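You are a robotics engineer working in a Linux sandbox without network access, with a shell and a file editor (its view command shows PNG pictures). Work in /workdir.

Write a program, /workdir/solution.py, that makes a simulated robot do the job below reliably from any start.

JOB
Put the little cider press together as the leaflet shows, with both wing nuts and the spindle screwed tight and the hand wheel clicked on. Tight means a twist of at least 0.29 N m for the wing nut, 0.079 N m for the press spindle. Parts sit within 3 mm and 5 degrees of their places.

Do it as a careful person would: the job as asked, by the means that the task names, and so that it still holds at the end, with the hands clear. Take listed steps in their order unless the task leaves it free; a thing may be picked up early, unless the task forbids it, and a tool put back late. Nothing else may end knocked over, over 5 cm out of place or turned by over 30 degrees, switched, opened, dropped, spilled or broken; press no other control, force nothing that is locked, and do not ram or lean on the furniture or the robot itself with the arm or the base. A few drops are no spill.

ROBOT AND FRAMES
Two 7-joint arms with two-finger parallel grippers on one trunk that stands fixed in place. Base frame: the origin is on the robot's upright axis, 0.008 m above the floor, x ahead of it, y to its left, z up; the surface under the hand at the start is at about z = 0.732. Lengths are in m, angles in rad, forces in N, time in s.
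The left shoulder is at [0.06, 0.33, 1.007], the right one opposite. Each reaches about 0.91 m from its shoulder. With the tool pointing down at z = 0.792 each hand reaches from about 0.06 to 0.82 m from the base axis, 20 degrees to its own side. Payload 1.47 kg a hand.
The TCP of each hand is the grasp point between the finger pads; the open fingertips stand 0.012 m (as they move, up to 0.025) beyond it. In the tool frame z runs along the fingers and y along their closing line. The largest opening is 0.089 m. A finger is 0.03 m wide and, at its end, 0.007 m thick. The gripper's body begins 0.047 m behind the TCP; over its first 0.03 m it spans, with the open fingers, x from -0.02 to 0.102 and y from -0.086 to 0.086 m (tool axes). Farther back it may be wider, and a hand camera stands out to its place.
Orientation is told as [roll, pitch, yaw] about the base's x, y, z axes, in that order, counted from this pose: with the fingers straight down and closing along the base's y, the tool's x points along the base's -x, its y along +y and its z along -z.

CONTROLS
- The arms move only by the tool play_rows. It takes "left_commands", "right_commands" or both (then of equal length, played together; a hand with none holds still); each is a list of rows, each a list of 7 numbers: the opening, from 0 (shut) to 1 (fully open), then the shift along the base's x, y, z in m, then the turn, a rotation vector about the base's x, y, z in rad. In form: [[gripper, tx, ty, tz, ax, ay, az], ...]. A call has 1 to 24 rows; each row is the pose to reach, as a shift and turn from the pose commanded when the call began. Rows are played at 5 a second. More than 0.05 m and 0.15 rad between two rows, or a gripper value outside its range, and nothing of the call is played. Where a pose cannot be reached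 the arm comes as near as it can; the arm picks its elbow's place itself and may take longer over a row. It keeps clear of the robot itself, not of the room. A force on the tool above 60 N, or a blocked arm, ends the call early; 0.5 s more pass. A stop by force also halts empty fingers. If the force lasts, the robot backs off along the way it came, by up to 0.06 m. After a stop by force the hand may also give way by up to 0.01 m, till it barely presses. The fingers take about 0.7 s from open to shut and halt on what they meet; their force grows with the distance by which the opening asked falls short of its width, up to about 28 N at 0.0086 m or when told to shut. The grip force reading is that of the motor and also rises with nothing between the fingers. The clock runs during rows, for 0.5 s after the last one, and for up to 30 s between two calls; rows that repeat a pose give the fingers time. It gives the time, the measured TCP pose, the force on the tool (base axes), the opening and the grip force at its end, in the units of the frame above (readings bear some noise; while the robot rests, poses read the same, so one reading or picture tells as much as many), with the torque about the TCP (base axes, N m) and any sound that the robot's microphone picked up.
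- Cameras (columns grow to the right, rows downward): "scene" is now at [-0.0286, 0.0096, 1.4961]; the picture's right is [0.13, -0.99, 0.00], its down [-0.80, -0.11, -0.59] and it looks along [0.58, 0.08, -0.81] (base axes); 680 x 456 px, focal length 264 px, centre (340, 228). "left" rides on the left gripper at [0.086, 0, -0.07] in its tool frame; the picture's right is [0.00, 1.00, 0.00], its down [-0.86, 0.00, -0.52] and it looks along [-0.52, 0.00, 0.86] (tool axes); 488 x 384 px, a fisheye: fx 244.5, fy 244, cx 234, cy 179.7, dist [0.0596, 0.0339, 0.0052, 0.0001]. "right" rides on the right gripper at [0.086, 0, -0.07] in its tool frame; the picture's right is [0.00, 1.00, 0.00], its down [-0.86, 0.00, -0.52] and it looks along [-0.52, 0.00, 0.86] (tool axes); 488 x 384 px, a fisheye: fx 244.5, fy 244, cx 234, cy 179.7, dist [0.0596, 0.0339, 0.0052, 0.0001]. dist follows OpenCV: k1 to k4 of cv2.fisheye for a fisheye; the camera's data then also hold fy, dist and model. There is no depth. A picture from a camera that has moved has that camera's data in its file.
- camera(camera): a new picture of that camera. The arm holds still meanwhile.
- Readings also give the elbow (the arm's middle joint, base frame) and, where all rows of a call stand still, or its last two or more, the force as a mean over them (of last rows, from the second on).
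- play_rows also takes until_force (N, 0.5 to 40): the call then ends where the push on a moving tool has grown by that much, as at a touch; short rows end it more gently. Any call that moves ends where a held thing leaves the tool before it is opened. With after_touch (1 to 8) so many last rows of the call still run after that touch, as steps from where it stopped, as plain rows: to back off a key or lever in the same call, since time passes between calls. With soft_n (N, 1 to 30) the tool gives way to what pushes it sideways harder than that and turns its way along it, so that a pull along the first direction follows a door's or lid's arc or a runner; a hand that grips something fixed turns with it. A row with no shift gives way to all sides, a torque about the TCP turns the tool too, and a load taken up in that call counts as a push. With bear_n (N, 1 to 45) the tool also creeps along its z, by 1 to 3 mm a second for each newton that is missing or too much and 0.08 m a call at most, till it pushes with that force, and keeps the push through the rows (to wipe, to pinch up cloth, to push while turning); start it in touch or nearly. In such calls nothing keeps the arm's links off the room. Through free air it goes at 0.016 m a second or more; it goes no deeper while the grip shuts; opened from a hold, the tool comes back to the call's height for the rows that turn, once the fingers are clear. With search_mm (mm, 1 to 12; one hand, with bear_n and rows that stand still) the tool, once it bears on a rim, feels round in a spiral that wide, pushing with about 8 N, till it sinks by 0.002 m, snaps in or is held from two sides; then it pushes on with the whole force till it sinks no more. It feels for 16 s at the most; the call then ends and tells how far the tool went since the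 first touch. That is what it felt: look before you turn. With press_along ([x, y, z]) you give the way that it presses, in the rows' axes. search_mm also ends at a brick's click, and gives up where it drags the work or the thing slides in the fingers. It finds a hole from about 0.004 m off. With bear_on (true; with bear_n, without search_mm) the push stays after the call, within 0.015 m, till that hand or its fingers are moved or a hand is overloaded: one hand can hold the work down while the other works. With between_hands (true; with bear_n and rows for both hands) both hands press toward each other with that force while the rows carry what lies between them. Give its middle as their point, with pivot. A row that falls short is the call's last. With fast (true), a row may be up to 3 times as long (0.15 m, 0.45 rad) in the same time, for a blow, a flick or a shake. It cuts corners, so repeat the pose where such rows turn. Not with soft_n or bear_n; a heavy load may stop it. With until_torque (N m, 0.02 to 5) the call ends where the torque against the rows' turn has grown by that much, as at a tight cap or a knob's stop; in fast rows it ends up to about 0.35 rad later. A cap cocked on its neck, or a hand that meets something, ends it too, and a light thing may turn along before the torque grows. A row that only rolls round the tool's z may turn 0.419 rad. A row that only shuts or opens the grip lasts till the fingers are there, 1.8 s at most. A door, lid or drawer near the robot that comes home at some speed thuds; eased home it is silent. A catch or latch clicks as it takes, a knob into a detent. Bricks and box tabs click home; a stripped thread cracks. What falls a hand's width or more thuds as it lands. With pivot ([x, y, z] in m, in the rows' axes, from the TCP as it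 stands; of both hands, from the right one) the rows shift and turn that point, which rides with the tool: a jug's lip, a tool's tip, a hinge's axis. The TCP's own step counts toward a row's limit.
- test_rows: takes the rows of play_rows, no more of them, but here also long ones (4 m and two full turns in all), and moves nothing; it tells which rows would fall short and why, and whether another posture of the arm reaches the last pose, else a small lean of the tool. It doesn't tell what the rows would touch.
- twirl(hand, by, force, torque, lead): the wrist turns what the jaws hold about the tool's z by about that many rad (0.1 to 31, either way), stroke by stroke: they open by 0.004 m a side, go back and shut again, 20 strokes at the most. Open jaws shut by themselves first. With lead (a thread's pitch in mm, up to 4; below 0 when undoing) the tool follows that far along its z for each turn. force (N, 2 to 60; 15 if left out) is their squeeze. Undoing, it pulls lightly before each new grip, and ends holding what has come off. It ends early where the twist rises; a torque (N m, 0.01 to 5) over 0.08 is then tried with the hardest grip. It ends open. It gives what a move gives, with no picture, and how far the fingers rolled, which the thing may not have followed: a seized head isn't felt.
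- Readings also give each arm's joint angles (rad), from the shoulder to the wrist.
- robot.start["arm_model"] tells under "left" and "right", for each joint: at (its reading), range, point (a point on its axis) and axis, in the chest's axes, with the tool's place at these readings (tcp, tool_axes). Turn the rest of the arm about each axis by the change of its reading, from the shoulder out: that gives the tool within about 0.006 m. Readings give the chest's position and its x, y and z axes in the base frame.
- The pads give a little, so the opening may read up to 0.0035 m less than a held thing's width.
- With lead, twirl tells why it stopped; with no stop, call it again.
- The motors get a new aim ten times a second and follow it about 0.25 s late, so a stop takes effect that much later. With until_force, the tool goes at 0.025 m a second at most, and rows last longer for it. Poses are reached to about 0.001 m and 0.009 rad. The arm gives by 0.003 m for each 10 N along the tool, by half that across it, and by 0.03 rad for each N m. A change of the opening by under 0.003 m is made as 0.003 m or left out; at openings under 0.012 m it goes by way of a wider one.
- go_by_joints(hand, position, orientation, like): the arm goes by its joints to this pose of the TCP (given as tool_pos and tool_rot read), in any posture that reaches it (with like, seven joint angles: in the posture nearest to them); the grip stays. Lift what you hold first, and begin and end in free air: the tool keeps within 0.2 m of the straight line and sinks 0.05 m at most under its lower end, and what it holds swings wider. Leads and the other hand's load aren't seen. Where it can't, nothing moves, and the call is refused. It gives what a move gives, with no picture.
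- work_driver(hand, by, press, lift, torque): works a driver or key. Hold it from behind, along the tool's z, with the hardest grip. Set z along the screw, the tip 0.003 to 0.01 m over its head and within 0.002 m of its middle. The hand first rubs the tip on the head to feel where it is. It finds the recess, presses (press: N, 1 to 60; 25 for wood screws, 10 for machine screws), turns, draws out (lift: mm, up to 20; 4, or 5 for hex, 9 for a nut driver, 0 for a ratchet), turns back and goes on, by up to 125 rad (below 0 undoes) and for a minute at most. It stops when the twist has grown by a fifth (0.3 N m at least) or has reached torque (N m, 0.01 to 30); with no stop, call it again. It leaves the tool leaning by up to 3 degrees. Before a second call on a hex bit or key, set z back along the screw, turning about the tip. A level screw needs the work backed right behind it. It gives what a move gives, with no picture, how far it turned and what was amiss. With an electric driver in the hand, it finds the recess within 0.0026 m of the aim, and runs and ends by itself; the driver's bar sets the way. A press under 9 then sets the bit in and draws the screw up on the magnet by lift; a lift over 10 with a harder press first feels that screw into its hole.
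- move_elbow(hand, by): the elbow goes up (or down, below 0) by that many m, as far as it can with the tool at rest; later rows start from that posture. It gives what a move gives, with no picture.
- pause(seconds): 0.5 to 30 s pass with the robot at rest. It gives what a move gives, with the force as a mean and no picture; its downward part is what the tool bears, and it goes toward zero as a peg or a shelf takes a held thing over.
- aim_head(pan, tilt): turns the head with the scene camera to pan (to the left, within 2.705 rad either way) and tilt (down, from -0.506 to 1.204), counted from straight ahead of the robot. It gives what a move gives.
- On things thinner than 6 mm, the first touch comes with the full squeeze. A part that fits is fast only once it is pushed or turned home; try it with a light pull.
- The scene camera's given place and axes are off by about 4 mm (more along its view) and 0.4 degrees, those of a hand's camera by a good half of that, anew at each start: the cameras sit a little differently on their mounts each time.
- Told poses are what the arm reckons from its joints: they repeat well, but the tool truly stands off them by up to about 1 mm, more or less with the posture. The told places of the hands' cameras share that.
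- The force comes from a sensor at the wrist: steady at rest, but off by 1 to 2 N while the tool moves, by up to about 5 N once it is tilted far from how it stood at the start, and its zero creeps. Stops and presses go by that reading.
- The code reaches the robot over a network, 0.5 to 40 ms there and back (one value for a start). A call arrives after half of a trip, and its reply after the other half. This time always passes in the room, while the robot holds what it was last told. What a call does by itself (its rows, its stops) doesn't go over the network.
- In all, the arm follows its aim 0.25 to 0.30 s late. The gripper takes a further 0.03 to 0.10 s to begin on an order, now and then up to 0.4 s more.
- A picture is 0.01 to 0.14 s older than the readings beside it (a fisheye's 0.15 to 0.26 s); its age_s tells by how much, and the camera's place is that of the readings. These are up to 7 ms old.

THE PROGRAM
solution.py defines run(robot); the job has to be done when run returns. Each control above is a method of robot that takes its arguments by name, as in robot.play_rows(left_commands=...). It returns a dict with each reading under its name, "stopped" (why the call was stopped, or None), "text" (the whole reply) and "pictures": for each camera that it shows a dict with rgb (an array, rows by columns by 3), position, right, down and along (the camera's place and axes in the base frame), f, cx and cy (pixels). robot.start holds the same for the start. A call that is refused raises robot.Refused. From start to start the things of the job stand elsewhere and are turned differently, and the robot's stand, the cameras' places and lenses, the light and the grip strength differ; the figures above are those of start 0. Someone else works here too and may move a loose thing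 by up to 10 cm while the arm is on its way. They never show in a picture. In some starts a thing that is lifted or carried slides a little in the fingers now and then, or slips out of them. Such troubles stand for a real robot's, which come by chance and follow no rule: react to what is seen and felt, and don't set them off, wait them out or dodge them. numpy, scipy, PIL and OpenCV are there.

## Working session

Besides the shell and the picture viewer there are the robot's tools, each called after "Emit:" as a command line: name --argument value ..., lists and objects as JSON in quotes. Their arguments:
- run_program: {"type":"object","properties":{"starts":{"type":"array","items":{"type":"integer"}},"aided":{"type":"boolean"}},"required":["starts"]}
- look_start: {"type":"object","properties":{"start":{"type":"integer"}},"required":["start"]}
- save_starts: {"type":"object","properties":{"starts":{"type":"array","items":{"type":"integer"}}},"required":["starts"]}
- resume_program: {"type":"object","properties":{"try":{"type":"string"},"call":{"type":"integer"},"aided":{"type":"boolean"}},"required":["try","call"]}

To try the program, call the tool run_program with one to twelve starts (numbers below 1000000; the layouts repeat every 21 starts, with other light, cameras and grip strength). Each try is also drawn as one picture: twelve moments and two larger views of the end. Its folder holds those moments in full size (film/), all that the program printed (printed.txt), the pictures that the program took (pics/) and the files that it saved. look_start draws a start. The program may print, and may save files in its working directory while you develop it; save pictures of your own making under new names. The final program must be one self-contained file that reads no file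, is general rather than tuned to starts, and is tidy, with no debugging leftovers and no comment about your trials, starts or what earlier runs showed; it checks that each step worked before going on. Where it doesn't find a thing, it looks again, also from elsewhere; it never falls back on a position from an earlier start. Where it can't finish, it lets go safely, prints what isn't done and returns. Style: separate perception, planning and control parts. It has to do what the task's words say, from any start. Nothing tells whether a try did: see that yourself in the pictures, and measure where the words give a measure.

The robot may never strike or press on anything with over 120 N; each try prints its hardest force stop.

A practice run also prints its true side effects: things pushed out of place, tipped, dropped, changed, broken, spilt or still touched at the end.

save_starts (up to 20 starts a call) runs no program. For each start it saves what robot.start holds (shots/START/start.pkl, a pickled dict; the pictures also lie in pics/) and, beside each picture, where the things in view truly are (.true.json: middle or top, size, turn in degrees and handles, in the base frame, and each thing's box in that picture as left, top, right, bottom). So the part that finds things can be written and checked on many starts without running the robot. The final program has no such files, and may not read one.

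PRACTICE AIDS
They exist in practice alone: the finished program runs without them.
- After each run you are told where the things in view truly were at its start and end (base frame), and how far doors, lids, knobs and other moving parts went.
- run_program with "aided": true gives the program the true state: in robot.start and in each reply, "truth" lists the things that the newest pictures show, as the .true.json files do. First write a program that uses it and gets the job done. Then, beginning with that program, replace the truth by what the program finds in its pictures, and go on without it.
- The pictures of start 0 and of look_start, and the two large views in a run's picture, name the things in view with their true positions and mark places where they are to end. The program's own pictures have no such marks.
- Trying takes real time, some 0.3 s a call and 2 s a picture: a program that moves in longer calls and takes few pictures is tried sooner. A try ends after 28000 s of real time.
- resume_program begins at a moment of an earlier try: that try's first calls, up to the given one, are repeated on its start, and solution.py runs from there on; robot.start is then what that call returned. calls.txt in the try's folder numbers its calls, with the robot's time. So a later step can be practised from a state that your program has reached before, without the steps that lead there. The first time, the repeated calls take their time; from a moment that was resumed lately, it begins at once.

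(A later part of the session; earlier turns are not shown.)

```bash
cd /workdir && cat src/80_job.py
```

```text
# ======================================================================================
# The job
# ======================================================================================

class Job(Crew):
    """The steps of the leaflet."""

    def __init__(self, robot):
        super().__init__(robot)
        self.unconfirmed = None
        self.drags = 0

    def draw_pan_near(self):
        """Draws the pan to where both arms reach all of it, clearing its track first."""
        layout = self.layout
        place, track, blockers = plan_pan_place(layout, [hand.kinematics.shoulder for hand in self.hands.values()])
        for thing in blockers:
            self.lay_aside(thing, [track])
        plans = {side: plan_drag(layout, hand.kinematics, place) for side, hand in self.hands.items()}
        side = max(plans, key=lambda side: plans[side][0])
        if norm(place - layout.pan) > 0 and plans[side][0] > IMPOSSIBLE and self.drags < 3:
            self.drags += 1
            self.hand(side).drag_pan(*plans[side][1:], place)
        self.gauge()

    def plan(self, thing, options, places_for, depth):
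        """A hand and its plan to bring the thing with one of the grasps to one of the places for its shoulder."""
        for side in self.sides_for(thing.position):
            kinematics = self.hands[side].kinematics
            plan = plan_transfer(self.layout, kinematics, thing, options, places_for(kinematics.shoulder), depth)
            if plan:
                return self.hand(side), plan
        return None, None

    def relocate(self, thing, keep_clear):
        """Lays the thing onto a free place, the right way up if it can; tells whether a hand could take it."""
        self.locate(thing)
        for options, rest in ways_to_move(thing):
            places_for = functools.partial(spare_places, self.layout, thing, rest, keep_clear)
            hand, plan = self.plan(thing, options, places_for, 0.01)
            if plan:
                hand.pick(thing, plan.grasp)
                hand.set_down(plan.place)
                return True
        return False

    def lay_aside(self, thing, keep_clear=()):
        """Lays the thing onto a free place; neighbours that keep the fingers from it go first."""
        if not self.relocate(thing, keep_clear) and not any(
                self.relocate(other, keep_clear) and self.relocate(thing, keep_clear)
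                for other in neighbours(self.layout, thing)):
            thing.lost = True
            raise Surprise(f"the {thing.name} cannot be taken")

    def turn_over(self, thing):
        """Passes a part from one hand to the other, which lays it down with its other side up."""
        giver, place = self.fetch(thing, meeting_places, 0)
        giver.travel(place @ inverse(thing.frame))
        giver.check_hold()
        taker = self.hands[other_side(giver.side)]
        taker.take_over(giver)
        self.put_back(self.hand(taker.side))

    def part_for(self, seat):
        """The part that is meant for the seat: the handiest of its kind when the seat's turn comes."""
        layout, shoulders = self.layout, [hand.kinematics.shoulder for hand in self.hands.values()]
        options = [part for part in layout.mounted if part.seat is seat] or layout.named(seat.name)
        thing = min(options, key=lambda thing: (layout.is_hemmed_in(thing), thing.seat is not seat,
                                                min(norm(thing.position - shoulder) for shoulder in shoulders)))
        thing.seat = seat
        return thing

    def fetch(self, thing, places_for, depth):
        """Takes the part; returns the hand and the one of its places to which it can bring the part."""
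        for _ in range(4):
            self.locate(thing)
            hand, plan = self.plan(thing, grasps(thing), places_for, depth)
            if plan:
                hand.pick(thing, plan.grasp)
                return hand, plan.place
            self.lay_aside(thing)
        raise Trouble(f"the {thing.name} cannot be brought to its place")

    def mount(self, seat):
        """Sets a part into its seat and sees that it sits there."""
        layout, thing = self.layout, self.part_for(seat)
        if thing in layout.mounted:
            return
        if thing is not self.unconfirmed:
            if thing.inverted:
                self.turn_over(thing)
            self.mend_basket(thing)
            hand, place = self.fetch(thing, lambda _: [layout.pan @ place for place in seat.places], seat.depth)
            for listener in self.hands.values():
                listener.sounds = ""
            hand.insert(seat, inverse(layout.pan) @ place)
            self.unconfirmed = hand.release()
        self.confirm(thing)

    def try_beam(self):
        """Tries a beam that has fallen with the spindle, which sinks right through its thread if it is inverted."""
        layout, beam, spindle = self.layout, self.part_for(BEAM_SEAT), self.part_for(SPINDLE_SEAT)
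        sunk = raised(layout.pan, BEAM_TOP)
        if beam in layout.mounted and norm(spindle.position - sunk[:3, 3]) < 5 * MM:
            beam.inverted = True
            spindle.seen_at(sunk)
            self.lay_aside(spindle)
        if beam.inverted:
            layout.note_loose(beam)
        if beam.fallen:
            self.mount(BEAM_SEAT)
            self.mount(SPINDLE_SEAT)

    def confirm(self, thing):
        """Looks whether the part that was just let go sits in its seat, and how the staves stand."""
        layout, seat = self.layout, thing.seat
        views = self.working.look_at(thing.middle, 0.2, 2)
        layout.follow_pan(views, (thing.shape, thing.frame))
        self.unconfirmed = None
        home = flat((layout.pan @ seat.frame)[:3, 3], heading(thing.frame[:3, 0]))
        fit = layout.fit_in_seat(views, thing, home, thing.frame)
        if not is_seated(fit, home, seat):
            thing.frame, thing.lost = fit.frame, fit.support < 0.3
            layout.follow_basket(views)
            raise Trouble(f"the {thing.name} does not sit in its place")
        layout.note_mounted(thing, fit.frame)
        if thing.name in BASKET:
            layout.follow_basket(views)

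    def right_staves(self):
        """Stands up the staves that lean in their slots, as far as the fingers get at them."""
        layout = self.layout
        for _ in range(3):
            plans = [(side, plan_righting(layout, hand.kinematics, stave), stave)
                     for side, hand in self.hands.items() for stave in layout.leaning_staves()]
            righted = []
            for side, grasp, stave in plans:
                if grasp and stave not in righted:
                    self.hand(side).enclose(grasp)
                    stave.frame = stave.seat.frame
                    righted.append(stave)
            if not righted:
                return
            self.inspect_basket(self.working.look_at(carry(layout.pan, righted[-1].middle), 0.22, 3))

    def inspect_basket(self, views):
        self.layout.follow_pan(views, plain=BASKET)
        self.layout.follow_basket(views)

    def mend_basket(self, thing):
        """Stands up the staves that a loose part has pushed over, as it fell or as it was set down askew."""
        layout = self.layout
        if thing.fallen and any(part.name == "stave" for part in layout.mounted):
            self.locate(thing)
            self.inspect_basket(self.look_at((layout.pan @ HOOP_SEAT.frame)[:3, 3], 0.24, 3))
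        on_top = norm(thing.middle[:2] - layout.pan[:2, 3]) < 0.08
        if layout.leaning_staves() and on_top:
            self.lay_aside(thing)
        if thing.fallen or on_top:
            self.right_staves()

    def screw_tight(self, seat):
        """Screws the part in the seat down onto the beam."""
        layout, part = self.layout, self.part_for(seat)
        thread, foot = THREADS[part.name], shift(*seat.frame[:2, 3], BEAM_TOP)

        def turning(hand):
            return plan_turning(hand.kinematics, layout.pan @ foot @ turn(Z, heading(part.frame[:3, 0])), thread)

        if part is not self.unconfirmed:
            hand = max(self.hands.values(), key=lambda hand: turning(hand)[1] + 0.15 * (hand is self.working))
            self.hand(hand.side).travel(raised(turning(hand)[0], HOVER + 0.005), thread.opening)
            layout.follow_screw([hand.look()], part, foot)
            tool = turning(hand)[0]
            hand.travel(raised(tool, HOVER))
            hand.screw_tight(part, tool)
            self.unconfirmed = part
        layout.follow_screw(self.working.look_at((layout.pan @ foot)[:3, 3], 0.18, 2), part, foot)
        self.unconfirmed = None
        if part.position[2] > BEAM_TOP + 2.5 * MM:
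            raise Trouble(f"the {part.name} is tight but not down on the beam")
        part.frame = foot @ turn(Z, heading(part.frame[:3, 0]))

    def click_wheel_on(self):
        """Presses the wheel home, unless it has clicked as it was set on."""
        layout, wheel = self.layout, self.part_for(WHEEL_SEAT)
        if not any(hand.has_clicked() for hand in self.hands.values()):
            hand = self.hand("right")
            hand.press_on(carry(layout.pan @ wheel.frame, Z * WHEEL_HUB), (15, 25, 35, 45, 45, 45))
            if not hand.has_clicked():
                raise Trouble("the wheel does not click on")

    def steps(self):
        yield "looking the table over", self.survey
        yield "drawing the pan near", self.draw_pan_near
        for seat in SEATS:
            yield f"mounting the {seat.name}", functools.partial(self.mount, seat)
            if seat.name in BASKET:
                yield "standing the staves upright", self.right_staves
            if seat is BEAM_SEAT:
                yield "trying the beam", self.try_beam
            if seat.name in THREADS:
                yield f"screwing the {seat.name} tight", functools.partial(self.screw_tight, seat)
        yield "clicking the wheel on", self.click_wheel_on

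    def put_back(self, hand):
        """Lays the hand's load onto a free place or, if it gets to none, back where it was taken."""
        load, layout = hand.load, self.layout
        places = spare_places(layout, load, load.kind.rest, (), hand.kinematics.shoulder) + [hand.taken_from]
        tools = [place @ inverse(load.frame) for place in places]
        scores = rate_places(layout.relief(), hand.kinematics, tools, [hand.grasp.release] * len(tools), 0.01)
        for best in ranked(scores[:-1]):
            if hand.can_reach(raised(tools[best], 0.02)):
                return hand.set_down(places[best])
        return hand.set_down(places[-1])

    def recover(self, trouble):
        """Empties the hands and, after a surprise, looks again at everything."""
        for hand in self.hands.values():
            if lowest(hand.pose, hand.points()) < self.layout.table + 0.25:
                hand.rise(HOVER)
            if hand.load is not None:
                self.put_back(hand)
        if isinstance(trouble, Surprise) and self.layout.things:
            self.take_stock()

    def persist(self, step, patience=15):
        """Does a step, trying again after a trouble; tells whether it is done."""
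        trouble = None
        while patience > 0:
            try:
                if trouble is not None:
                    self.recover(trouble)
                step()
                return True
            except Trouble as new_trouble:
                print(f"Trouble: {new_trouble}.")
                trouble, patience = new_trouble, patience - new_trouble.cost
        return False

    def withdraw(self):
        self.recover(None)
        for hand in self.hands.values():
            hand.park()


def run(robot):
    job = Job(robot)
    steps = list(job.steps())
    while steps and job.persist(steps[0][1]):
        steps.pop(0)
    if not job.persist(job.withdraw):
        print("The hands could not be withdrawn.")
    if steps:
        print("Not done: " + "; ".join(dict.fromkeys(label for label, _ in steps)) + ".")
    else:
        print("The cider press is put together.")
```

```bash
cd /workdir && cat src/70_control.py src/72_hand.py src/78_lookout.py
```

```text
# ======================================================================================
# Control
# ======================================================================================

ROLL_LIMIT = 2.95


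class Arm:
    """One arm with its hand and camera."""

    def __init__(self, robot, side, readings):
        self.robot, self.side, self.readings = robot, side, readings
        self.kinematics = Kinematics(robot.start, side)
        self.asked = self.opening
        self.correction = SAME
        self.settled = False
        self.sounds = ""

    def _reading(self, name):
        return self.readings[f"{self.side}_{name}"]

    @property
    def pose(self):
        axes = Rotation.from_euler("xyz", self._reading("tool_rot")).as_matrix() @ np.diag([-1.0, 1.0, -1.0])
        return pose(self._reading("tool_pos"), axes)

    @property
    def opening(self):
        return self._reading("grip_width")

    @property
    def joints(self):
        return np.array(self._reading("joint angles"))

    @property
    def roll(self):
        return self.joints[6]

    @property
    def roll_left(self):
        """How far the tool can still turn clockwise, as seen from behind."""
        return ROLL_LIMIT - self.kinematics.roll_sense * self.roll

    @property
    def force(self):
        return np.array(self._reading("wrist_force"))

    @property
    def torque(self):
        return np.array(self._reading("torque"))

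    def call(self, control, **arguments):
        try:
            reply = getattr(self.robot, control)(**arguments)
        except self.robot.Refused as refusal:
            raise Trouble(f"{control} was refused: {refusal}") from refusal
        self.readings.update({name: value for name, value in reply.items() if name != "pictures"})
        self.sounds += str(reply.get("heard", ""))
        return reply

    def play(self, poses, **options):
        """Runs through the poses and returns the last reply; a stop ends the run early."""
        grip = float(np.clip(self.asked / FULL_OPENING, 0, 1))
        reference = self.pose
        for first in range(0, len(poses), 24):
            chunk = poses[first:first + 24]
            rows = [[grip, *map(float, difference(reference, goal))] for goal in chunk]
            reply = self.call("play_rows", **{f"{self.side}_commands": rows}, **options)
            reference = chunk[-1]
            if reply["stopped"]:
                break
        self.settled = len(poses) > 1 and np.allclose(poses[-1], poses[-2]) and not reply["stopped"]
        return reply

    def move(self, goal, step=0.04, angle=0.13, **options):
        return self.play(straight(self.pose, goal, step, angle), **options)

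    def twist(self, angle, sink=0.0, hold=0, **options):
        """Turns the tool clockwise about the upright while it sinks, then holds it for so many rows."""
        count = math.ceil(abs(angle) / 0.148)
        poses = [nudged(self.pose, np.array([0, 0, -sink, 0, 0, -angle]) * (i + 1) / count) for i in range(count)]
        return self.play(poses + poses[-1:] * hold, **options)

    def rest(self, rows=2, **options):
        return self.play([self.pose] * rows, **options)

    def grip(self, opening):
        """Asks for an opening, waits for the fingers and returns the opening that they reached."""
        self.asked = opening
        self.rest(4)
        return self.opening

    def settle_at(self, goal, point=(0, 0, 0), tolerance=0.4 * MM):
        """Closes in on the goal until the given point of the tool is there, unless something pushes back."""
        unloaded = self.force
        for _ in range(3):
            miss = carry(goal, point) - carry(self.pose, point)
            arrived = norm(miss * (1, 1, 0.5)) < tolerance and norm(difference(self.pose, goal)[3:]) < 0.012
            if arrived or norm(self.force - unloaded) > 7:
                break
            self.play(straight(self.pose, goal, 0.02) + [goal])

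    def ease_off(self, unloaded):
        """Gives way to whatever pushes the tool sideways beyond the unloaded reading."""
        for _ in range(3):
            push = (self.force - unloaded) * (1, 1, 0)
            if norm(push) > 1.5:
                self.play([moved(self.pose, 0.3 * MM * unit(push) + 0.15 * MM * push)] * 3)

    def raise_elbow(self):
        """Swings the elbow back up, in steps so small that the tool hardly leaves its place."""
        for _ in range(5):
            change = wrap(self.kinematics.postures([self.pose])[0][0] - self.joints)
            posture = self.joints + change * 0.6 / max(0.6, abs(change[2]))
            if abs(change[2]) < 0.2 or abs(posture[6]) > ROLL_LIMIT:
                break
            self.call("go_by_joints", hand=self.side, position=self._reading("tool_pos"),
                      orientation=self._reading("tool_rot"), like=posture.tolist())

    def look(self):
        if not self.settled:
            self.rest(2)
        picture = self.call("camera", camera=self.side)["pictures"][self.side]
        return View(picture, self.correction, self.pose, self.opening)


class Hand(Arm):
    """An arm that knows the table, and what it holds."""

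    def __init__(self, robot, side, readings, layout):
        super().__init__(robot, side, readings)
        self.layout = layout
        self.load = None
        self.grasp = None
        self.taken_from = None
        self.first_hold = None
        self.held_width = 0.0
        sign = 1 if side == "left" else -1
        self.parking = tool_pose((0.33, sign * 0.56, 1.06), PI + sign * 0.7)
        self.junction = tool_pose((0.42, sign * 0.3, 1.1), PI)

    def points(self):
        if self.load is None:
            return load_points(self.asked)
        return load_points(self.grasp.width, self.load.shape, self.load.frame)

    def play(self, poses, **options):
        reply = super().play(poses, **options)
        if self.load is not None and (self.opening < self.held_width / 2 or "left the tool" in str(reply["stopped"])):
            thing, self.load = self.load, None
            thing.frame, thing.lost, thing.fallen = self.pose @ thing.frame, True, True
            self.layout.things.append(thing)
            raise Trouble(f"the {thing.name} has slipped out of the fingers")
        return reply

    def is_near(self, goal):
        twist = difference(self.pose, goal)
        return norm(twist[:3]) < 5 * MM and norm(twist[3:]) < 0.04

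    def height_over(self, goal):
        return self.pose[2, 3] - goal[2, 3]

    def route(self, goal):
        """A free way to the goal, if need be by way of the junction."""
        plan = functools.partial(plan_route, self.kinematics, self.layout.relief(), points=self.points())
        try:
            return plan(self.pose, self.roll, goal)
        except Shortfall:
            roll = self.kinematics.roll_at(self.junction)
            return plan(self.pose, self.roll, self.junction) + plan(self.junction, roll, goal)

    def follow(self, path, **options):
        """Runs through poses that should be free."""
        reply = self.play(path, **options)
        if reply["stopped"] or norm(self.force) > 15:
            raise Surprise(f"the {self.side} hand met something on its way")

    def travel(self, goal, opening=None):
        """Goes to the goal clear of everything, feeling its way once it is down among the loose things."""
        if opening is not None:
            self.asked = min(self.asked, opening)
        points, lofty = self.points(), self.layout.table + CRUISE - 0.02
        if abs(self.joints[2]) > 0.45:
            path = self.route(goal)
            for index in np.nonzero(self.layout.relief().room(path, points, 0.035) > 17 * MM)[0]:
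                if lowest(path[index], points) > lofty:
                    self.follow(path[:index + 1] + [path[index]])
                    with contextlib.suppress(Trouble):
                        self.raise_elbow()
                    break
        for _ in range(3):
            path = self.route(goal)
            brisk = list(path)
            while len(brisk) > 1 and above(brisk[-2], goal) and lowest(brisk[-1], points) < lofty:
                brisk.pop()
            self.follow(brisk + brisk[-1:])
            if len(brisk) < len(path) and self.is_near(brisk[-1]):
                self.follow(straight(self.pose, goal, 0.02), until_force=7)
            if self.is_near(goal):
                break
        else:
            self.kinematics.dead_ends.append(goal)
            raise Shortfall(f"the {self.side} arm falls short")
        if opening is not None and opening > self.asked:
            self.grip(opening)

    def rise(self, height, step=0.02, way=Z):
        goal = moved(self.pose, height * way)
        self.play(straight(self.pose, goal, step) + [goal])

    def lower(self, goal, force, beyond=0.0, step=2.5 * MM):
        """Feels its way down to the goal, or so far beyond it, and returns how far above the goal it stopped."""
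        self.move(raised(goal, -beyond), step, until_force=force)
        return self.height_over(goal)

    def park(self):
        if not self.is_near(self.parking):
            self.travel(self.parking)

    def look_at(self, target, distance, count, variety=0.5):
        """Pictures of the target from several sides."""
        views = []
        for goal in viewpoints(self.layout, self.kinematics, self.pose, target, distance, count + 2, variety):
            if len(views) < count:
                with contextlib.suppress(Shortfall):
                    self.travel(goal, None if self.load else FULL_OPENING)
                    views.append(self.look())
        if not views:
            raise Shortfall(f"the {self.side} camera finds no place to look from")
        return views

    def can_reach(self, goal):
        try:
            return bool(self.route(goal))
        except Shortfall:
            return False

    def pick(self, thing, grasp):
        """Takes the thing, after a last look from right above."""
        self.travel(raised(grasp.tool, HOVER), grasp.opening)
        thing.doubtful = True
        shape = thing.shape.amid(thing.frame, self.layout.around(thing))
        view = self.look()
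        fit = fit_resting([view], thing.kind, thing.frame, 1.5 * MM, (6, 4, 3, 2, 1.5), shape)
        if fit.support < 0.25:
            thing.lost = True
            raise Trouble(f"the {thing.name} is not where it was")
        goal = level_change(thing.frame, fit.frame) @ grasp.tool
        thing.frame = fit.frame
        self.settle_at(raised(goal, HOVER - 0.012), tolerance=0.8 * MM)
        if self.lower(goal, 5) > 2 * MM:
            raise Surprise(f"the fingers met something on their way to the {thing.name}")
        if grasp.scraping:
            swing = fingertip(grasp.width) - fingertip(grasp.opening)
            goal = raised(goal, self.lower(goal, 2, 8 * MM, MM) + swing - 0.6 * MM)
        self.settle_at(goal, tolerance=0.9 * MM)
        if not -grasp.slack < self.grip(grasp.width - 4 * MM if grasp.scraping else 0) - grasp.width < 4 * MM:
            if thing.name == "hoop":
                thing.inverted = abs(self.opening - HOOP_SKIRT) < 2 * MM
            thing.lost = not thing.inverted
            self.grip(grasp.opening)
            raise Trouble(f"the fingers did not get hold of the {thing.name}")
        thing.colour = colour_of(view, thing.shape, thing.frame)
        self.layout.things.remove(thing)
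        self.taken_from = thing.frame
        self.note_hold(thing, grasp, shift(y=-(inverse(self.pose) @ goal)[1, 3]) @ inverse(self.pose) @ thing.frame)
        self.rise(HOVER - 0.01)

    def note_hold(self, thing, grasp, hold):
        """Notes the thing as the load; its frame is then its pose in the tool's axes."""
        self.load, self.grasp, self.held_width = thing, grasp, self.opening
        self.first_hold = thing.frame = hold

    def take_over(self, giver):
        """Takes the other hand's load from below, and from then on counts that side as its top."""
        thing = giver.load
        over = Thing(thing.kind, giver.pose @ thing.frame @ thing.kind.flip)
        grasp = plan_handover(self.kinematics, over, carry(giver.pose, load_points(giver.grasp.width)))
        self.travel(grasp.tool @ shift(z=-STANDOFF), grasp.opening)
        if self.move(grasp.tool, 0.01, until_force=5)["stopped"] or abs(self.grip(0) - grasp.width) > 4 * MM:
            self.draw_back(grasp.opening)
            raise Trouble(f"the {self.side} hand did not get hold of the {thing.name}")
        giver.load, self.taken_from, thing.inverted = None, giver.taken_from, False
        self.note_hold(thing, grasp, inverse(self.pose) @ over.frame)
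        giver.draw_back(giver.grasp.opening)

    def draw_back(self, opening):
        self.grip(opening)
        self.move(self.pose @ shift(z=-STANDOFF), 0.02)

    def release(self):
        """Lets go of the load, slides up and away along the pads and returns it at the pose where it was left."""
        thing, self.load = self.load, None
        thing.frame = self.pose @ thing.frame
        self.layout.things.append(thing)
        self.grip(self.grasp.release)
        across = self.pose[:3, 1]
        self.rise(HOVER, way=unit(Z - across[2] * across))
        return thing

    def check_hold(self):
        """Looks how the load now sits in the fingers, and returns the picture."""
        view = self.look()
        fit = fit_held(view, self.load.shape, self.first_hold)
        swung = fit_swung(view, self.load.shape, self.first_hold) if fit.support < 0.35 else fit
        if swung.support > max(0.46, fit.support + 0.2):
            self.load.frame = self.first_hold = swung.frame
        elif fit.support > 0.25:
            self.load.frame = fit.frame
        return view

    def set_down(self, place):
        """Lowers the load until it touches; a scraping grasp bears no touch, and lets go just before."""
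        self.travel(raised(place @ inverse(self.load.frame), 0.02))
        self.check_hold()
        goal = place @ inverse(self.load.frame)
        if self.grasp.scraping:
            self.lower(raised(goal, 2.5 * MM), 3)
        elif self.lower(goal, 4, 8 * MM) > 3 * MM:
            self.lower(goal, 6, 8 * MM)
        thing = self.release()
        thing.frame = raised(thing.frame, place[2, 3] - thing.position[2])
        thing.tip_upright()
        thing.lost = abs(self.held_width - self.grasp.width) > 4 * MM

    def insert(self, seat, place):
        """Guides the load into its seat; place is the pose on the pan at which it is to be let go."""
        layout, enough = self.layout, min(seat.depth / 2, 7.5 * MM)
        self.travel(raised(layout.pan @ place @ inverse(self.load.frame), seat.depth + APPROACH))
        for attempt in range(4):
            view = self.check_hold()
            layout.follow_pan([view], (self.load.shape, view.tool @ self.load.frame))
            goal = layout.pan @ place @ inverse(self.load.frame)
            if norm(difference(self.pose, goal)[3:]) > 0.2:
                raise Trouble(f"the {self.load.name} has turned in the fingers")
            self.settle_at(raised(goal, seat.depth + 4 * MM), self.load.position)
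            unloaded = self.force
            rim = max(enough, seat.depth - seat.fall - 8.5 * MM)
            entered = self.feel_in(goal, rim, seat.beyond, 2.4 * MM if attempt % 2 else 1.3 * MM)
            if self.height_over(goal) > enough + seat.fall and (entered or attempt > 1):
                self.rest(8, bear_n=10, search_mm=4, press_along=[0, 0, -1])
            if -4.5 * MM < self.height_over(goal) <= enough + seat.fall:
                if self.height_over(goal) > enough:
                    self.settle_at(raised(goal, self.height_over(goal) + 1.5 * MM))
                return self.centre(place) if seat.roomy else self.ease_off(unloaded)
            self.rise(seat.depth + APPROACH - self.height_over(goal), 0.01)
        self.load.inverted = seat is WHEEL_SEAT
        raise Trouble(f"the {self.load.name} does not go in")

    def feel_in(self, goal, rim, beyond, radius):
        """Lowers the tool toward the goal and tells whether it got below the rim, a height over the goal.

        Where the load catches, it is lifted a little and tried again around that spot, at the radius.
        """
        unloaded = self.force
        self.lower(goal, 5, beyond, 1.5 * MM)
        pushed = heading(self.force - unloaded)
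        for sixth in (0, 1, -1, 2, -2, 3):
            if self.height_over(goal) > rim:
                aim = moved(goal, radius * bearing(pushed + sixth * PI / 3))
                self.settle_at(raised(aim, self.height_over(goal) + 3 * MM), self.load.position)
                self.lower(aim, 5, beyond, 1.5 * MM)
        return self.height_over(goal) <= rim

    def centre(self, place):
        """Looks how far the load, down in its seat, is off its place on the pan, and shifts it there."""
        layout, load = self.layout, self.load
        for _ in range(3):
            view = self.look()
            layout.follow_pan([view], (load.shape, view.tool @ load.frame))
            home = layout.pan @ place
            shape = load.shape.amid(home, layout.around(load, home[:3, 3]))
            fit = fit_resting([view], load.kind, home, 2 * MM, shape=shape)
            goal = moved(self.pose, (home - fit.frame)[:3, 3] * (1, 1, 0))
            if fit.support < 0.3 or norm(goal - self.pose) < 0.7 * MM:
                break
            self.settle_at(raised(goal, 2 * MM), load.position)
            self.settle_at(goal, load.position)

    def drag_pan(self, first, last, place):
        """Draws the pan to the place with shut fingers inside its ring, from the first tool pose to the last."""
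        self.travel(first, 0)
        stopped = self.move(last, 2.5 * MM, bear_n=3)["stopped"]
        self.layout.pan = moved(place, (self.pose - last)[:3, 3] * (1, 1, 0))
        self.move(moved(self.pose, (0 if stopped else 0.02) * unit(first[:3, 3] - last[:3, 3]) + 0.004 * Z), 0.01)
        if stopped:
            raise Surprise("the pan did not slide all the way")

    def enclose(self, grasp):
        """Closes the fingers to the grasp's width for a moment."""
        self.travel(raised(grasp.tool, HOVER - 0.012), grasp.opening)
        if self.lower(grasp.tool, 3) < 2 * MM:
            self.settle_at(grasp.tool)
            for opening in (grasp.width + 0.012, grasp.width + 0.005, grasp.width, grasp.width + 0.008):
                self.grip(opening)
        self.rise(HOVER)

    def screw_tight(self, part, tool):
        """Screws the part, which stands under the tool pose, home by half turns until it is tight."""
        thread = THREADS[part.name]
        if self.lower(tool, 4) > 2 * MM:
            raise Trouble(f"the fingers do not get down around the {part.name}")
        self.settle_at(tool)
        for _ in range(24):
            if self.roll_left < 1.5:
                self.wind_back(tool[:3, 3])
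            zero = self.torque[2]
            self.grip(thread.gap)
            reply = self.twist(min(PI, self.roll_left - 1.0), MM, until_torque=thread.onset)
            tight = bool(reply["stopped"]) and self.tighten(thread, zero)
            self.grip(thread.opening)
            if tight:
                return self.rise(HOVER)
            self.wind_back(tool[:3, 3])
        raise Trouble(f"the {part.name} does not get tight")

    def tighten(self, thread, zero):
        """Grips firmly, turns on in small steps and tells whether the part then takes the thread's full twist.

        If the twist stalls, the press may be turning on the table, and the hand bears down to stop that.
        """
        if thread.lag:
            self.twist(-thread.lag, hold=1)
            self.grip(0)
        twists, spare = [], thread.spare
        while len(twists) < 40 and self.roll_left > 0.03:
            stalled = sum(twists[:len(twists) + spare - thread.spare]) > 7 * thread.twist
            self.twist(0.024, hold=2, **({"bear_n": 8} if stalled else {}))
            twists.append(self.torque[2] - zero)
            steady = sum(twists[-4:]) / 4
            if steady >= thread.twist or spare < thread.spare:
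                spare -= 1
            if spare < 0 or twists[-1] > thread.twist + 0.3:
                return True
            if len(twists) >= 10 and steady < thread.onset / 2:
                break
        return False

    def wind_back(self, centre):
        """Turns the open hand back by half a turn, if the wrist has the room for it, and centres it anew."""
        change = np.array([0, 0, centre[2] - self.pose[2, 3], 0, 0, PI * (self.roll_left + PI < 2 * ROLL_LIMIT)])
        self.play([nudged(self.pose, change * min(row / 11, 1)) for row in range(1, 13)], fast=True)
        self.settle_at(tool_pose(centre, tilt_and_yaw(self.pose)[1]), tolerance=MM)

    def has_clicked(self):
        return "snap" in self.sounds or "click" in self.sounds

    def press_on(self, top, forces):
        """Presses down on a point with shut fingers, harder and harder until a click is heard.

        The arm bends sideways as it pushes, so each push is shifted to take off the side load of the last.
        """
        tools = [tool_pose(top + Z * fingertip(0), yaw) for yaw in AROUND]
        lifted = [raised(tool, 0.01) for tool in tools]
        scores = rate_places(self.layout.relief(), self.kinematics, lifted, [0] * len(tools), 0)
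        tool = tools[int(np.argmax(scores - [norm(difference(self.pose, tool)[3:]) for tool in tools]))]
        self.travel(raised(tool, 0.02), 0)
        self.lower(tool, 3, 0.01)
        self.sounds, unloaded, relief = "", self.force, np.zeros(3)
        for force in forces:
            if not self.has_clicked():
                self.play([moved(self.pose, relief * np.clip((row - 2) / 4, 0, 1)) for row in range(12)], bear_n=force)
                relief += 0.22 * MM * (self.force - unloaded) * (1, 1, 0)
        self.rise(HOVER)


AREA = (0.18, -0.62), (1.0, 0.8)
TABLE_FRONT = 0.235
SURVEY = {"right": [(0.45, -0.36, 0.0), (0.68, -0.33, 0.0), (0.64, -0.1, 0.3), (0.42, -0.08, 0.3)],
          "left": [(0.45, 0.5, 0.0), (0.66, 0.36, 0.0), (0.45, 0.25, 0.0)]}


def other_side(side):
    return "left" if side == "right" else "right"


class Crew:
    """Both hands, one of them at work at a time, and the ways in which they look for things."""

    def __init__(self, robot):
        self.layout, readings = Layout(), dict(robot.start)
        self.hands = {side: Hand(robot, side, readings, self.layout) for side in ("left", "right")}
        self.working = self.hands["right"]

    def hand(self, side):
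        """The hand of that side, with the other one out of its way."""
        self.hands[other_side(side)].park()
        self.working = self.hands[side]
        return self.working

    def sides_for(self, position):
        return ("left", "right") if position[1] > 0 else ("right", "left")

    def look_at(self, target, distance, count):
        return self.hand(self.sides_for(target)[0]).look_at(target, distance, count)

    def overview(self):
        """Looks the whole table over; at first this also shows roughly how the cameras sit."""
        views = []
        for side, stations in SURVEY.items():
            hand, own = self.hand(side), []
            for goal in filter(hand.can_reach, (tool_pose((x, y, 1.02), PI + yaw, 0.54) for x, y, yaw in stations)):
                hand.travel(goal, FULL_OPENING)
                own.append(hand.look())
            correction = calibrate(own)[0] if own and self.layout.pan is None else SAME
            hand.correction = hand.correction @ correction
            views += [view.with_camera(view.frame @ correction) for view in own]
        return Overview(views, *AREA, 2 * MM)

    def survey(self):
        """Finds everything on the table for the first time."""
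        layout, overview = self.layout, self.overview()
        fit = find_pan(overview)
        if fit.support < 0.4:
            raise Trouble("the pan is not to be seen")
        layout.pan, layout.table = fit.frame, fit.frame[2, 3]
        layout.things = [Thing(KINDS["leaflet"], find_leaflet(overview, layout.pan))]
        for name in ("rack", "board", "hoop", "ram", "plate", "beam", "wheel", "spindle", "nut", "nut"):
            frame = search(overview, KINDS[name], layout.table, layout.vacancy())[0].frame
            layout.things.append(Thing(KINDS[name], frame, RACK if name == "rack" else None))
            if name == "rack":
                layout.things += [Thing(KINDS["stave"], frame @ pocket) for pocket in POCKETS]
        for thing in layout.things[1:]:
            thing.colour = colour_of(best_views(overview.views, thing.middle)[0], thing.shape, thing.frame)

    def take_stock(self):
        """Looks the table over again and follows whatever has moved."""
        layout, overview = self.layout, self.overview()
        layout.pan = find_press(overview, layout.press(), layout.pan).frame
        for thing in layout.things:
            if thing.name in PARTS + ("board",) and not thing.lost:
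                views = best_views(overview.views, thing.position)
                shape = thing.shape.amid(thing.frame, layout.around(thing))
                if fit_resting(views, thing.kind, thing.frame, shape=shape).support < 0.28:
                    thing.frame = search(overview, thing.kind, layout.table, layout.vacancy([thing]))[0].frame
                    thing.doubtful = True

    def examine(self, thing, point):
        """Looks from close by whether a missing part lies at the point in any way; returns the best fit there."""
        views = self.look_at(point, thing.kind.distance, 3)
        frame, score = self.layout.hunt(views, thing, point, 0.03)[0]
        fit = self.layout.fit_loose(views, thing, frame)
        fit.score = min(score, 1.3 * fit.support) - 0.06 * sum(norm(point - find) < 0.03 for find in thing.finds)
        return fit

    def search_for(self, thing):
        """Searches around a part's last place and then all over the table, the longer the less choosy."""
        examined, best = [], Fit(thing.frame, 0.0, 0)
        for number, centre in enumerate(search_points(self.layout, thing.middle)):
            with contextlib.suppress(Shortfall):
                for frame, score in self.layout.hunt(self.look_at(centre, 0.28, 3), thing, centre, 0.18):
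                    middle = carry(frame, thing.shape.middle)
                    fresh = middle[0] > TABLE_FRONT and all(norm(middle - other) > 0.04 for other in examined)
                    if fresh and score > max(0.2, 0.7 * best.score):
                        examined.append(middle)
                        best = max(best, self.examine(thing, middle), key=lambda fit: fit.score)
                    if best.score > 0.48 - 0.016 * number:
                        thing.finds.append(carry(best.frame, thing.shape.middle))
                        return best.frame
        thing.finds.clear()
        raise Loss(f"the {thing.name} is not to be found")

    def locate(self, thing):
        """Makes sure of where a part is."""
        if thing.doubtful and not thing.lost:
            fit = self.layout.fit_loose(self.look_at(thing.middle, thing.kind.distance, 2), thing, thing.frame)
            if fit.support >= 0.3:
                thing.seen_at(fit.frame)
        if thing.doubtful or thing.lost:
            thing.lost = True
            thing.seen_at(self.search_for(thing))

    def gauge(self):
        """Finds exactly how both cameras sit and where the bare pan stands."""
        layout = self.layout
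        for side in ("right", "left"):
            hand = self.hand(side)
            views = hand.look_at(layout.pan[:3, 3] + Z * RING_TOP, 0.25, 4, 3)
            rough = fit_pose(views, PAN, layout.pan, [8 * MM, 8 * MM, MM, 0, 0, 0.06], (14, 10, 6, 4, 3)).frame
            correction = calibrate(views, rough)[0]
            views = [view.with_camera(view.frame @ correction) for view in views]
            fit = fit_pose(views, PAN, rough, [2 * MM, 2 * MM, 2 * MM, 0, 0, 0.02], (4, 3, 2, 1.5))
            if fit.support < 0.45:
                raise Surprise("the pan is not where it should be")
            hand.correction = hand.correction @ correction
            layout.pan, layout.table = fit.frame, fit.frame[2, 3]
```

```bash
cd /workdir && cat src/64_layout.py src/35_kinds.py src/52_hunt.py
```

```text
class Layout:
    """What is known of the table: the pan, the parts mounted on it, and everything else."""

    def __init__(self):
        self.table = 0.742
        self.pan = None
        self.mounted = []
        self.things = []

    def named(self, name):
        return [thing for thing in self.things if thing.name == name]

    def leaning_staves(self):
        """The mounted staves that are seen to lean, or that must do so because the hoop has come in over them."""
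        shove = sum((part.position[:2] for part in self.mounted if part.name == "hoop"), np.zeros(2))
        return [part for part in self.mounted if part.name == "stave"
                and (part.tilt > 0.038 or shove @ unit(part.position[:2]) < -2.6 * MM)]

    def is_hemmed_in(self, thing):
        """Tells whether a part has fallen among staves that still stand in the rack."""
        return thing.fallen and any(norm((stave.middle - thing.middle)[:2]) < 0.09
                                    for stave in self.named("stave") if not stave.fallen)

    def press(self, without=(), plain=()):
        """The shape of the pan with all that is mounted on it; plain kinds of parts show no edges in it."""
        shape = Shape().join(PAN)
        for part in self.mounted:
            if part not in without:
                shape.join(part.shape, part.frame, edges=part.name not in ("nut", "plate", *plain))
        return shape

    def follow_pan(self, views, newcomer=None, plain=()):
        """Refits the pan in the pictures; a newcomer is the shape and pose of a part that hides some of it."""
        guess, shape = raised(self.pan, self.table - self.pan[2, 3]), self.press(plain=plain)
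        if newcomer is not None:
            shape.join(newcomer[0], inverse(guess) @ newcomer[1], edges=False)
        fit = fit_press(views, shape, guess)
        if fit.support < 0.25:
            raise Surprise("the pan is not where it was")
        self.pan = fit.frame

    def follow_screw(self, views, part, foot):
        """Refits a nut or the spindle over its foot on the beam, and the pan, which may have turned along with it."""
        shape = self.press()
        if fit_press(views, shape, self.pan).support < 0.35:
            self.pan = best_of(fit_press(views, shape, self.pan @ foot @ turn(Z, -angle) @ inverse(foot))
                               for angle in np.arange(0, 0.4, 0.03)).frame
        self.follow_pan(views)
        fit = fit_screw(views, part.shape, self.pan @ foot)
        if fit.support < 0.3:
            raise Surprise(f"the {part.name} is not where it was")
        part.frame = inverse(self.pan) @ fit.frame

    def follow_basket(self, views):
        """Finds where the hoop sits and how each mounted stave leans, as far as the pictures show it."""
        for part in reversed(self.mounted):
            if part.name in ("hoop", "stave"):
                fit = self.fit_in_seat(views, part, self.pan @ part.seat.frame)
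                if fit.support > 0.3 and fit.count > 50:
                    self.note_mounted(part, fit.frame)

    def fit_in_seat(self, views, part, home, *others):
        surroundings = Shape().join(self.press([part]), self.pan, edges=False)
        return fit_seated(views, part.shape, home, surroundings, [*others, *(home @ way for way in part.seat.faults)])

    def note_mounted(self, part, frame):
        """Notes a part as standing in its seat; its height there is better known than pictures tell it."""
        frame = inverse(self.pan) @ (frame if part.name == "stave" else aligned(frame, Z))
        part.frame = raised(frame, part.seat.frame[2, 3] - frame[2, 3])
        if part in self.things:
            self.things.remove(part)
            self.mounted.append(part)

    def note_loose(self, part):
        if part in self.mounted:
            self.mounted.remove(part)
            self.things.append(part)
            part.frame = self.pan @ part.frame

    def placed(self, without=(), press=True):
        placed = [(thing.shape, thing.frame) for thing in self.things if thing not in without and not thing.lost]
        if press and self.pan is not None:
            placed.append((self.press(), self.pan))
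        return placed

    def relief(self, without=(), press=True):
        """The height map; while the pan is not found, anything as high as its posts may stand anywhere."""
        return Relief(self.table + (POST_TOP if self.pan is None else 0), self.placed(without, press))

    def around(self, thing, point=None):
        """The thing's neighbours, or those it would have at a point, as a shape that may hide a part of it."""
        shape, point = Shape(), thing.position if point is None else point
        for other, frame in self.placed([thing]):
            if norm(frame[:2, 3] - point[:2]) < 0.2:
                shape.join(other, frame, edges=False)
        return shape

    def fit_loose(self, views, thing, guess):
        return fit_closely(views, thing.kind, guess, self.table, self.around(thing, guess[:3, 3]))

    def hunt(self, views, thing, centre, radius):
        """The likeliest poses of a missing part around a point, with their scores; nothing stays on the leaflet."""
        known, fellows = Shape(), Shape()
        for shape, frame in self.placed([thing], press=False) + [(PAN, self.pan)] + [
                (part.shape, self.pan @ part.frame) for part in self.mounted]:
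            known.join(shape, frame)
            if shape is thing.shape:
                fellows.join(shape, frame)
        barred = [(leaflet.shape, raised(leaflet.frame, 1.0)) for leaflet in self.named("leaflet")]
        return Hunt(views, thing, known, fellows, Relief(self.table, self.placed([thing]) + barred)).run(centre, radius)

    def vacancy(self, without=()):
        """A test whether a thing's middle can be at a point, clear of all that is known and higher than the board."""
        relief = self.relief(without)
        small = [thing.middle for thing in self.things if thing.kind.tint and thing not in without and not thing.lost]
        return lambda point: (relief.room([shift(*point[:2], self.table + 0.012)], np.zeros((1, 3)))[0] >= 0
                              and all(norm(point[:2] - middle[:2]) > 0.015 for middle in small))


class Kind:
    """One sort of thing as it rests on a level surface.

    rest is its pose over that surface, and levels are the heights of the edges that mark it from
    above. These look the same after a turn by period (0 if it is round), and twins are the changes
    of pose that they hardly tell apart. A small part may also lie on the board or, with one of its
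    slants, against it; its tint weighs red, green and blue so that it stands out against wood.
    After a fall the thing may also lie on its other faces. Let go at a tilt of up to tipping, it
    comes to stand upright. It is best looked at from its distance, and flip turns it upside down.
    """

    def __init__(self, name, shape, levels, period, rest=SAME, tint=None, twins=(SAME,), slants=(SAME,), faces=(),
                 tipping=0.0):
        self.name, self.shape, self.levels, self.period, self.rest = name, shape, levels, period, rest
        self.tint, self.twins, self.slants, self.faces, self.tipping = tint, twins, slants, faces, tipping
        self.distance = 0.19 if tint else 0.26
        self.flip = shift(z=levels[0]) @ turn(Y, PI)


def turns(count, period=2 * PI):
    return [turn(Z, period * i / count) for i in range(count)]


LYING = turn(Y, PI / 2) @ turn(Z, PI / 2)
STEEL, BRASS = (-1.0, 0.0, 1.0), (-0.4, 1.4, -1.0)
KINDS = {kind.name: kind for kind in [
    Kind("pan", PAN, [RING_TOP], PI / 6, twins=turns(6, PI)),
    Kind("leaflet", LEAFLET, [0.004], 2 * PI),
    Kind("rack", FULL_RACK, [0.03, 0.11], PI),
    Kind("board", BOARD, [BOARD_HEIGHT, BLOCK_TOP], 2 * PI),
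    Kind("stave", STAVE, [STAVE_LENGTH], PI, faces=[turn(Y, PI / 2), LYING]),
    Kind("hoop", HOOP, [HOOP_HEIGHT], 0, tipping=1.0),
    Kind("ram", RAM, [0.02, RAM_HEIGHT], 0, faces=[turn(Y, 1.7)], tipping=0.7),
    Kind("plate", PLATE, [0.005, PLATE_HEIGHT], 0, tipping=1.0),
    Kind("beam", BEAM, [BEAM_HEIGHT], PI, faces=[turn(X, PI / 2)], tipping=0.92),
    Kind("wheel", WHEEL, [WHEEL_HEIGHT], 0, tint=STEEL, faces=[LYING], tipping=0.9),
    Kind("spindle", SPINDLE, [0.016], 2 * PI, shift(z=COLLAR_RADIUS) @ LYING, STEEL,
         [SAME, shift(z=COLLAR_HEIGHT) @ turn(Y, PI)], [turn(X, pitch) for pitch in (-0.5, -0.25, 0, 0.25, 0.5)]),
    Kind("nut", NUT, [0.011], 2 * PI, shift(z=0.009) @ LYING, BRASS,
         slants=[turn(X, pitch) @ turn(Z, roll) for pitch in (-0.3, 0, 0.3, 0.55) for roll in (-0.3, 0, 0.3)],
         faces=[SAME, LYING @ turn(X, 0.55)], tipping=0.55)]}


PARTS = ("plate", "hoop", "ram", "beam", "nut", "spindle", "wheel")
BASKET = ("stave", "hoop", "ram")


class Thing:
    """A thing at a pose. It is doubtful until it has been seen from close by, and lost if it is not there.

    Its finds are the points at which searches for it have ended. A part that has fallen may be
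    inverted; pictures do not show that, so its pose takes whichever side is up for its top.
    """

    def __init__(self, kind, frame, shape=None):
        self.kind, self.frame, self.shape = kind, frame, shape or kind.shape
        self.doubtful, self.lost, self.fallen, self.inverted = kind.name in PARTS, False, False, False
        self.seat, self.colour, self.finds = None, None, []

    @property
    def name(self):
        return self.kind.name

    @property
    def position(self):
        return self.frame[:3, 3]

    @property
    def middle(self):
        return carry(self.frame, self.shape.middle)

    @property
    def tilt(self):
        return angle_between(self.frame[:3, 2], Z)

    def tip_upright(self):
        """Takes a thing that was let go at a slight tilt to have tipped upright about its lowest point."""
        if self.tilt < 1.2 * self.kind.tipping:
            foot = pose(min(carry(self.frame, self.shape.skin), key=lambda point: point[2]), self.frame[:3, :3])
            self.frame = aligned(foot, Z) @ inverse(foot) @ self.frame

    def seen_at(self, frame):
        self.frame = frame @ self.kind.flip if self.name == "stave" and frame[2, 2] < 0 else frame
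        self.doubtful = self.lost = False


class Seat:
    """Where a part comes to rest on the pan, and in how many turns about its axis it may.

    The hand guides it in by depth and feels on by beyond, or stops short if that is negative, as where a
    thread would jerk a held part. If the fingers get no further, it may be let go higher by its fall.
    It counts as seated if it then seems off by no more than aside, high and tilt. Faults are changes
    of pose by which it is apt to be off. A roomy seat does not centre the part by itself.
    """

    def __init__(self, name, frame, count, depth, beyond=8 * MM, fall=0.0, aside=4.5 * MM, high=3.5 * MM,
                 tilt=0.06, faults=(), roomy=False):
        self.name, self.frame, self.depth, self.beyond, self.fall = name, frame, depth, beyond, fall
        self.aside, self.high, self.tilt, self.faults, self.roomy = aside, high, tilt, faults, roomy
        self.places = [frame @ around for around in turns(count)]


class Thread:
    """How a part is screwed home.

    It has count grips all round, for fingertips at the height above the beam. The fingers clear it at
    the opening and drive it at the gap, where it trails them by the angle lag. A twist over onset shows
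    that it has run down; it is then turned on until it takes the full twist, and by spare steps more.
    """

    def __init__(self, count, height, opening, gap, lag, onset, twist, spare):
        self.count, self.height, self.opening, self.gap, self.lag = count, height, opening, gap, lag
        self.onset, self.twist, self.spare = onset, twist, spare


BEAM_TOP = SHOULDER + BEAM_HEIGHT
LEANING = [turn(Y, lean) for lean in (-0.08, -0.04, 0.04, 0.08)]
COCKED = [shift(z=0.008) @ turn(around[:3, 0], 0.1) for around in turns(6)]
SHOVED = [shift(*0.005 * around[:3, 0]) for around in turns(6)]
PLATE_SEAT = Seat("plate", shift(z=PAN_FLOOR + MM), 8, 0.015, aside=2.2 * MM, faults=COCKED, roomy=True)
STAVE_SEATS = [Seat("stave", SLOTS[k], 2, 0.016, aside=6 * MM, high=8 * MM, tilt=0.125, faults=LEANING)
               for k in (0, 11, 5, 6, 1, 10, 4, 7, 2, 9, 3, 8)]
HOOP_SEAT = Seat("hoop", flat(Z * 0.112, PI / 12), 12, 0.018, fall=0.006, high=4 * MM, faults=COCKED + SHOVED)
RAM_SEAT = Seat("ram", shift(z=0.036), 12, 0.098, aside=2.2 * MM, roomy=True)
BEAM_SEAT = Seat("beam", shift(z=SHOULDER), 2, POST_TOP - SHOULDER)
NUT_SEATS = [Seat("nut", shift(x, 0, POST_TOP - 0.006), 24, 0.006, tilt=0.125) for x in (-POST_OFFSET, POST_OFFSET)]
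SPINDLE_SEAT = Seat("spindle", shift(z=BEAM_TOP + 0.009), 24, 0.022, beyond=-6 * MM, fall=0.006, tilt=0.125,
                    faults=[shift(z=-0.009)])
WHEEL_SEAT = Seat("wheel", shift(z=BEAM_TOP + COLLAR_HEIGHT), 12, 0.014)
SEATS = [PLATE_SEAT, *STAVE_SEATS, HOOP_SEAT, RAM_SEAT, BEAM_SEAT, *NUT_SEATS, SPINDLE_SEAT, WHEEL_SEAT]
THREADS = {"nut": Thread(2, 0.0155, 0.07, 0.024, 0.52, 0.15, 0.38, 5),
           "spindle": Thread(24, 0.004, 0.05, 0.0, 0.0, 0.08, 0.21, 1)}


MURK = 24


def colour_of(view, shape, frame):
    """The logarithm of the colour in which the picture shows a thing."""
    points = carry(frame, shape.core)
    shown = view.shows(points)
    pixels = view.project(points[shown] if shown.any() else points)
    return np.median(np.log(np.abs(view.sample(view.rgb, pixels[None])[0]) + MURK), axis=0)


@functools.lru_cache(maxsize=None)
def aspects(shape, count=26):
    """Directions all round a shape, and for each a few edge points seen from there, with a step along their edges."""
    directions = Rotation.random(300, random_state=0).apply(Z)
    samples = []
    for eye in shape.middle + 0.28 * directions:
        points = shape.seen_from(eye)
        shown = np.nonzero(~shape.hides(points, eye))[0]
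        rarity = np.cumsum(np.sum(np.abs(shape.tangents[shown] @ shape.tangents[shown].T) > 0.9, axis=1) ** -0.5)
        shown = shown[np.searchsorted(rarity, (np.arange(count) + 0.5) / count * rarity[-1])]
        samples.append(np.vstack([points[shown], points[shown] + MM * shape.tangents[shown]]) - shape.middle)
    return directions, np.array(samples)


class Clues:
    """What a picture shows of a missing part: its colour and edges, where no known thing accounts for them."""

    BINS = 12

    def __init__(self, view, colour, known, fellows):
        self.view = view
        image = np.log(cv2.GaussianBlur(view.rgb, (0, 0), 0.8) + MURK)
        self.likeness = np.exp(-120 * (image - colour).var(2) - 1.4 * (image - colour).mean(2) ** 2)
        share = np.ones_like(self.likeness)
        for hull in fellows.hulls:
            cv2.fillConvexPoly(share, cv2.convexHull(np.round(view.project(hull)).astype(np.int32)), 0.3)
        self.likeness *= cv2.erode(share, np.ones((3, 3)))
        slope = np.sum((cv2.Sobel(image, -1, 1, 0) + 1j * cv2.Sobel(image, -1, 0, 1)) ** 2, axis=2)
        strength = np.abs(slope) / (np.abs(slope) + 8 * np.median(np.abs(slope)) + 0.02)
        turned = np.angle(-slope) - (np.arange(self.BINS) * 2 * PI / self.BINS)[:, None, None]
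        edges = strength * np.maximum(np.cos(turned), 0) ** 4
        points = known.seen_from(view.eye)
        shown = ~known.hides(points, view.eye) & view.shows(points)
        explained = np.zeros(edges.shape, bool)
        explained[self._index(view.project(points[shown]), view.project((points + MM * known.tangents)[shown]))] = True
        edges[ndimage.maximum_filter(explained, (3, 7, 7), mode=("wrap", "nearest", "nearest"))] = 0
        widened = {reach: ndimage.maximum_filter(edges, (1, reach, reach)) for reach in (3, 5, 9)}
        self.edges = {reach: ndimage.gaussian_filter(widened[reach], (0, reach / 4, reach / 4)) for reach in widened}

    def _index(self, pixels, ahead=None):
        """The rows and columns of the pixels, after the bins of the directions in which their edges run."""
        height, width = self.likeness.shape
        cells = np.clip(np.round(pixels), 0, (width - 1, height - 1)).astype(int)
        if ahead is None:
            return cells[..., 1], cells[..., 0]
        way = ahead - pixels
        bins = np.round(np.arctan2(way[..., 1], way[..., 0]) * self.BINS / PI).astype(int) % self.BINS
        return bins, cells[..., 1], cells[..., 0]

    def colour_scores(self, places):
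        return self.likeness[self._index(self.view.project(places))].mean(1) * self.view.shows(places.mean(1), True)

    def edge_scores(self, shape, axes, middles, reach):
        directions, samples = aspects(shape)
        nearest = np.argmax(((self.view.eye - middles)[:, None] @ axes)[:, 0] @ directions.T, axis=1)
        pixels = self.view.project(samples[nearest] @ axes.transpose(0, 2, 1) + middles[:, None])
        return self.edges[reach][self._index(*np.split(pixels, 2, axis=1))].mean(1)


class Hunt:
    """The search for a part that may lie in any way: many poses are drawn, and the likeliest are improved."""

    def __init__(self, views, thing, known, fellows, relief):
        self.kind, self.shape, self.relief = thing.kind, thing.shape, relief
        self.clues = [Clues(view, thing.colour, known, fellows) for view in views]
        self.dice = np.random.default_rng(0)
        self.rim = self.dice.choice(self.shape.skin, 40, replace=False) - self.shape.middle

    def scores(self, axes, middles, reach):
        """From 0 to 1, how well the pictures bear out each pose, allowing edges to be off by about reach pixels."""
        places = (self.shape.core - self.shape.middle) @ axes.transpose(0, 2, 1) + middles[:, None]
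        scores = np.array([clues.colour_scores(places) for clues in self.clues])
        scores *= np.mean(places[..., 2] > self.relief.floors(places) - 4 * MM, axis=1) ** 2
        likely = scores.mean(0) > 0.1
        scores = np.sqrt(scores) * likely
        axes, middles = axes[likely], middles[likely]
        scores[:, likely] *= [clues.edge_scores(self.shape, axes, middles, reach) for clues in self.clues]
        scores[:, likely] *= np.clip(1.4 - 50 * self.hover(axes, middles), 0.3, 1)
        return scores.mean(0)

    def hover(self, axes, middles):
        """How far each pose is over whatever could bear it."""
        places = self.rim @ axes.transpose(0, 2, 1) + middles[:, None]
        return (places[..., 2] - self.relief.heights(places)).min(1)

    def draw(self, low, high, count):
        """Poses between two corners that rest on something; half of them are level, and none is upside down."""
        dice, faces = self.dice, np.array([self.kind.rest, *self.kind.faces])[:, :3, :3]
        yaws = Rotation.from_rotvec(dice.uniform(-PI, PI, (count // 2, 1)) * Z).as_matrix()
        level = yaws @ dice.choice(faces, count // 2)
        axes = np.concatenate([level, Rotation.random(count // 2, random_state=dice).as_matrix()])
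        axes[axes[:, 2, 2] < -0.55] *= (1, -1, -1)
        middles = np.hstack([dice.uniform(low, high, (count, 2)), np.zeros((count, 1))])
        feet = dice.choice(self.shape.core - self.shape.middle, count)
        floors = self.relief.heights(middles + (axes @ feet[..., None])[..., 0])
        middles[:, 2] = floors - (axes[:, 2] @ (np.vstack(self.shape.hulls) - self.shape.middle).T).min(1)
        return axes, middles

    def improve(self, axes, middles, reach, step):
        """For each pose the best of it and some others close by."""
        radius = np.linalg.norm(self.shape.core - self.shape.middle, axis=1).max()
        changes = self.dice.normal(0, step, (len(axes), 30, 6)) * (self.dice.random((len(axes), 30, 6)) < 0.4)
        changes[:, 0] = 0
        changes[:, 20:] *= 4
        middles = middles[:, None] + changes[..., :3] @ axes.transpose(0, 2, 1)
        swings = Rotation.from_rotvec(changes[..., 3:].reshape(-1, 3) / radius).as_matrix()
        axes = axes[:, None] @ swings.reshape(-1, 30, 3, 3)
        scores = self.scores(axes.reshape(-1, 3, 3), middles.reshape(-1, 3), reach).reshape(-1, 30)
        best = np.arange(len(axes)), scores.argmax(1)
        return axes[best], middles[best], scores[best]

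    @staticmethod
    def leaders(middles, scores, count, crowd):
        """The numbers of the best poses, with no more than a crowd of them from any one patch of the table."""
        order = np.argsort(-scores)[:20000]
        patches, ranks = np.floor(middles[order, :2] / 0.06) @ (1, 1000), np.zeros(len(order))
        for patch in np.unique(patches):
            ranks[patches == patch] = np.arange(np.sum(patches == patch))
        return order[ranks < crowd][:count]

    def run(self, centre, radius):
        """The likeliest poses around a point on the table, each with its score; the best comes first."""
        lots = [self.draw(centre[:2] - radius, centre[:2] + radius, 20000) for _ in range(math.ceil(60 * radius))]
        scores = np.concatenate([self.scores(*lot, 9) for lot in lots])
        axes, middles = (np.concatenate(column) for column in zip(*lots))
        for rounds, count, reach, step in ((2, 600, 9, 3), (3, 300, 9, 3), (4, 150, 5, 2), (5, 80, 3, 1)):
            for _ in range(rounds):
                best = self.leaders(middles, scores, count, count // 3)
                axes, middles, scores = self.improve(axes[best], middles[best], reach, step * MM)
        return [(pose(middles[best], axes[best]) @ pose(-self.shape.middle), scores[best])
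                for best in self.leaders(middles, scores, 3, 1)]
```

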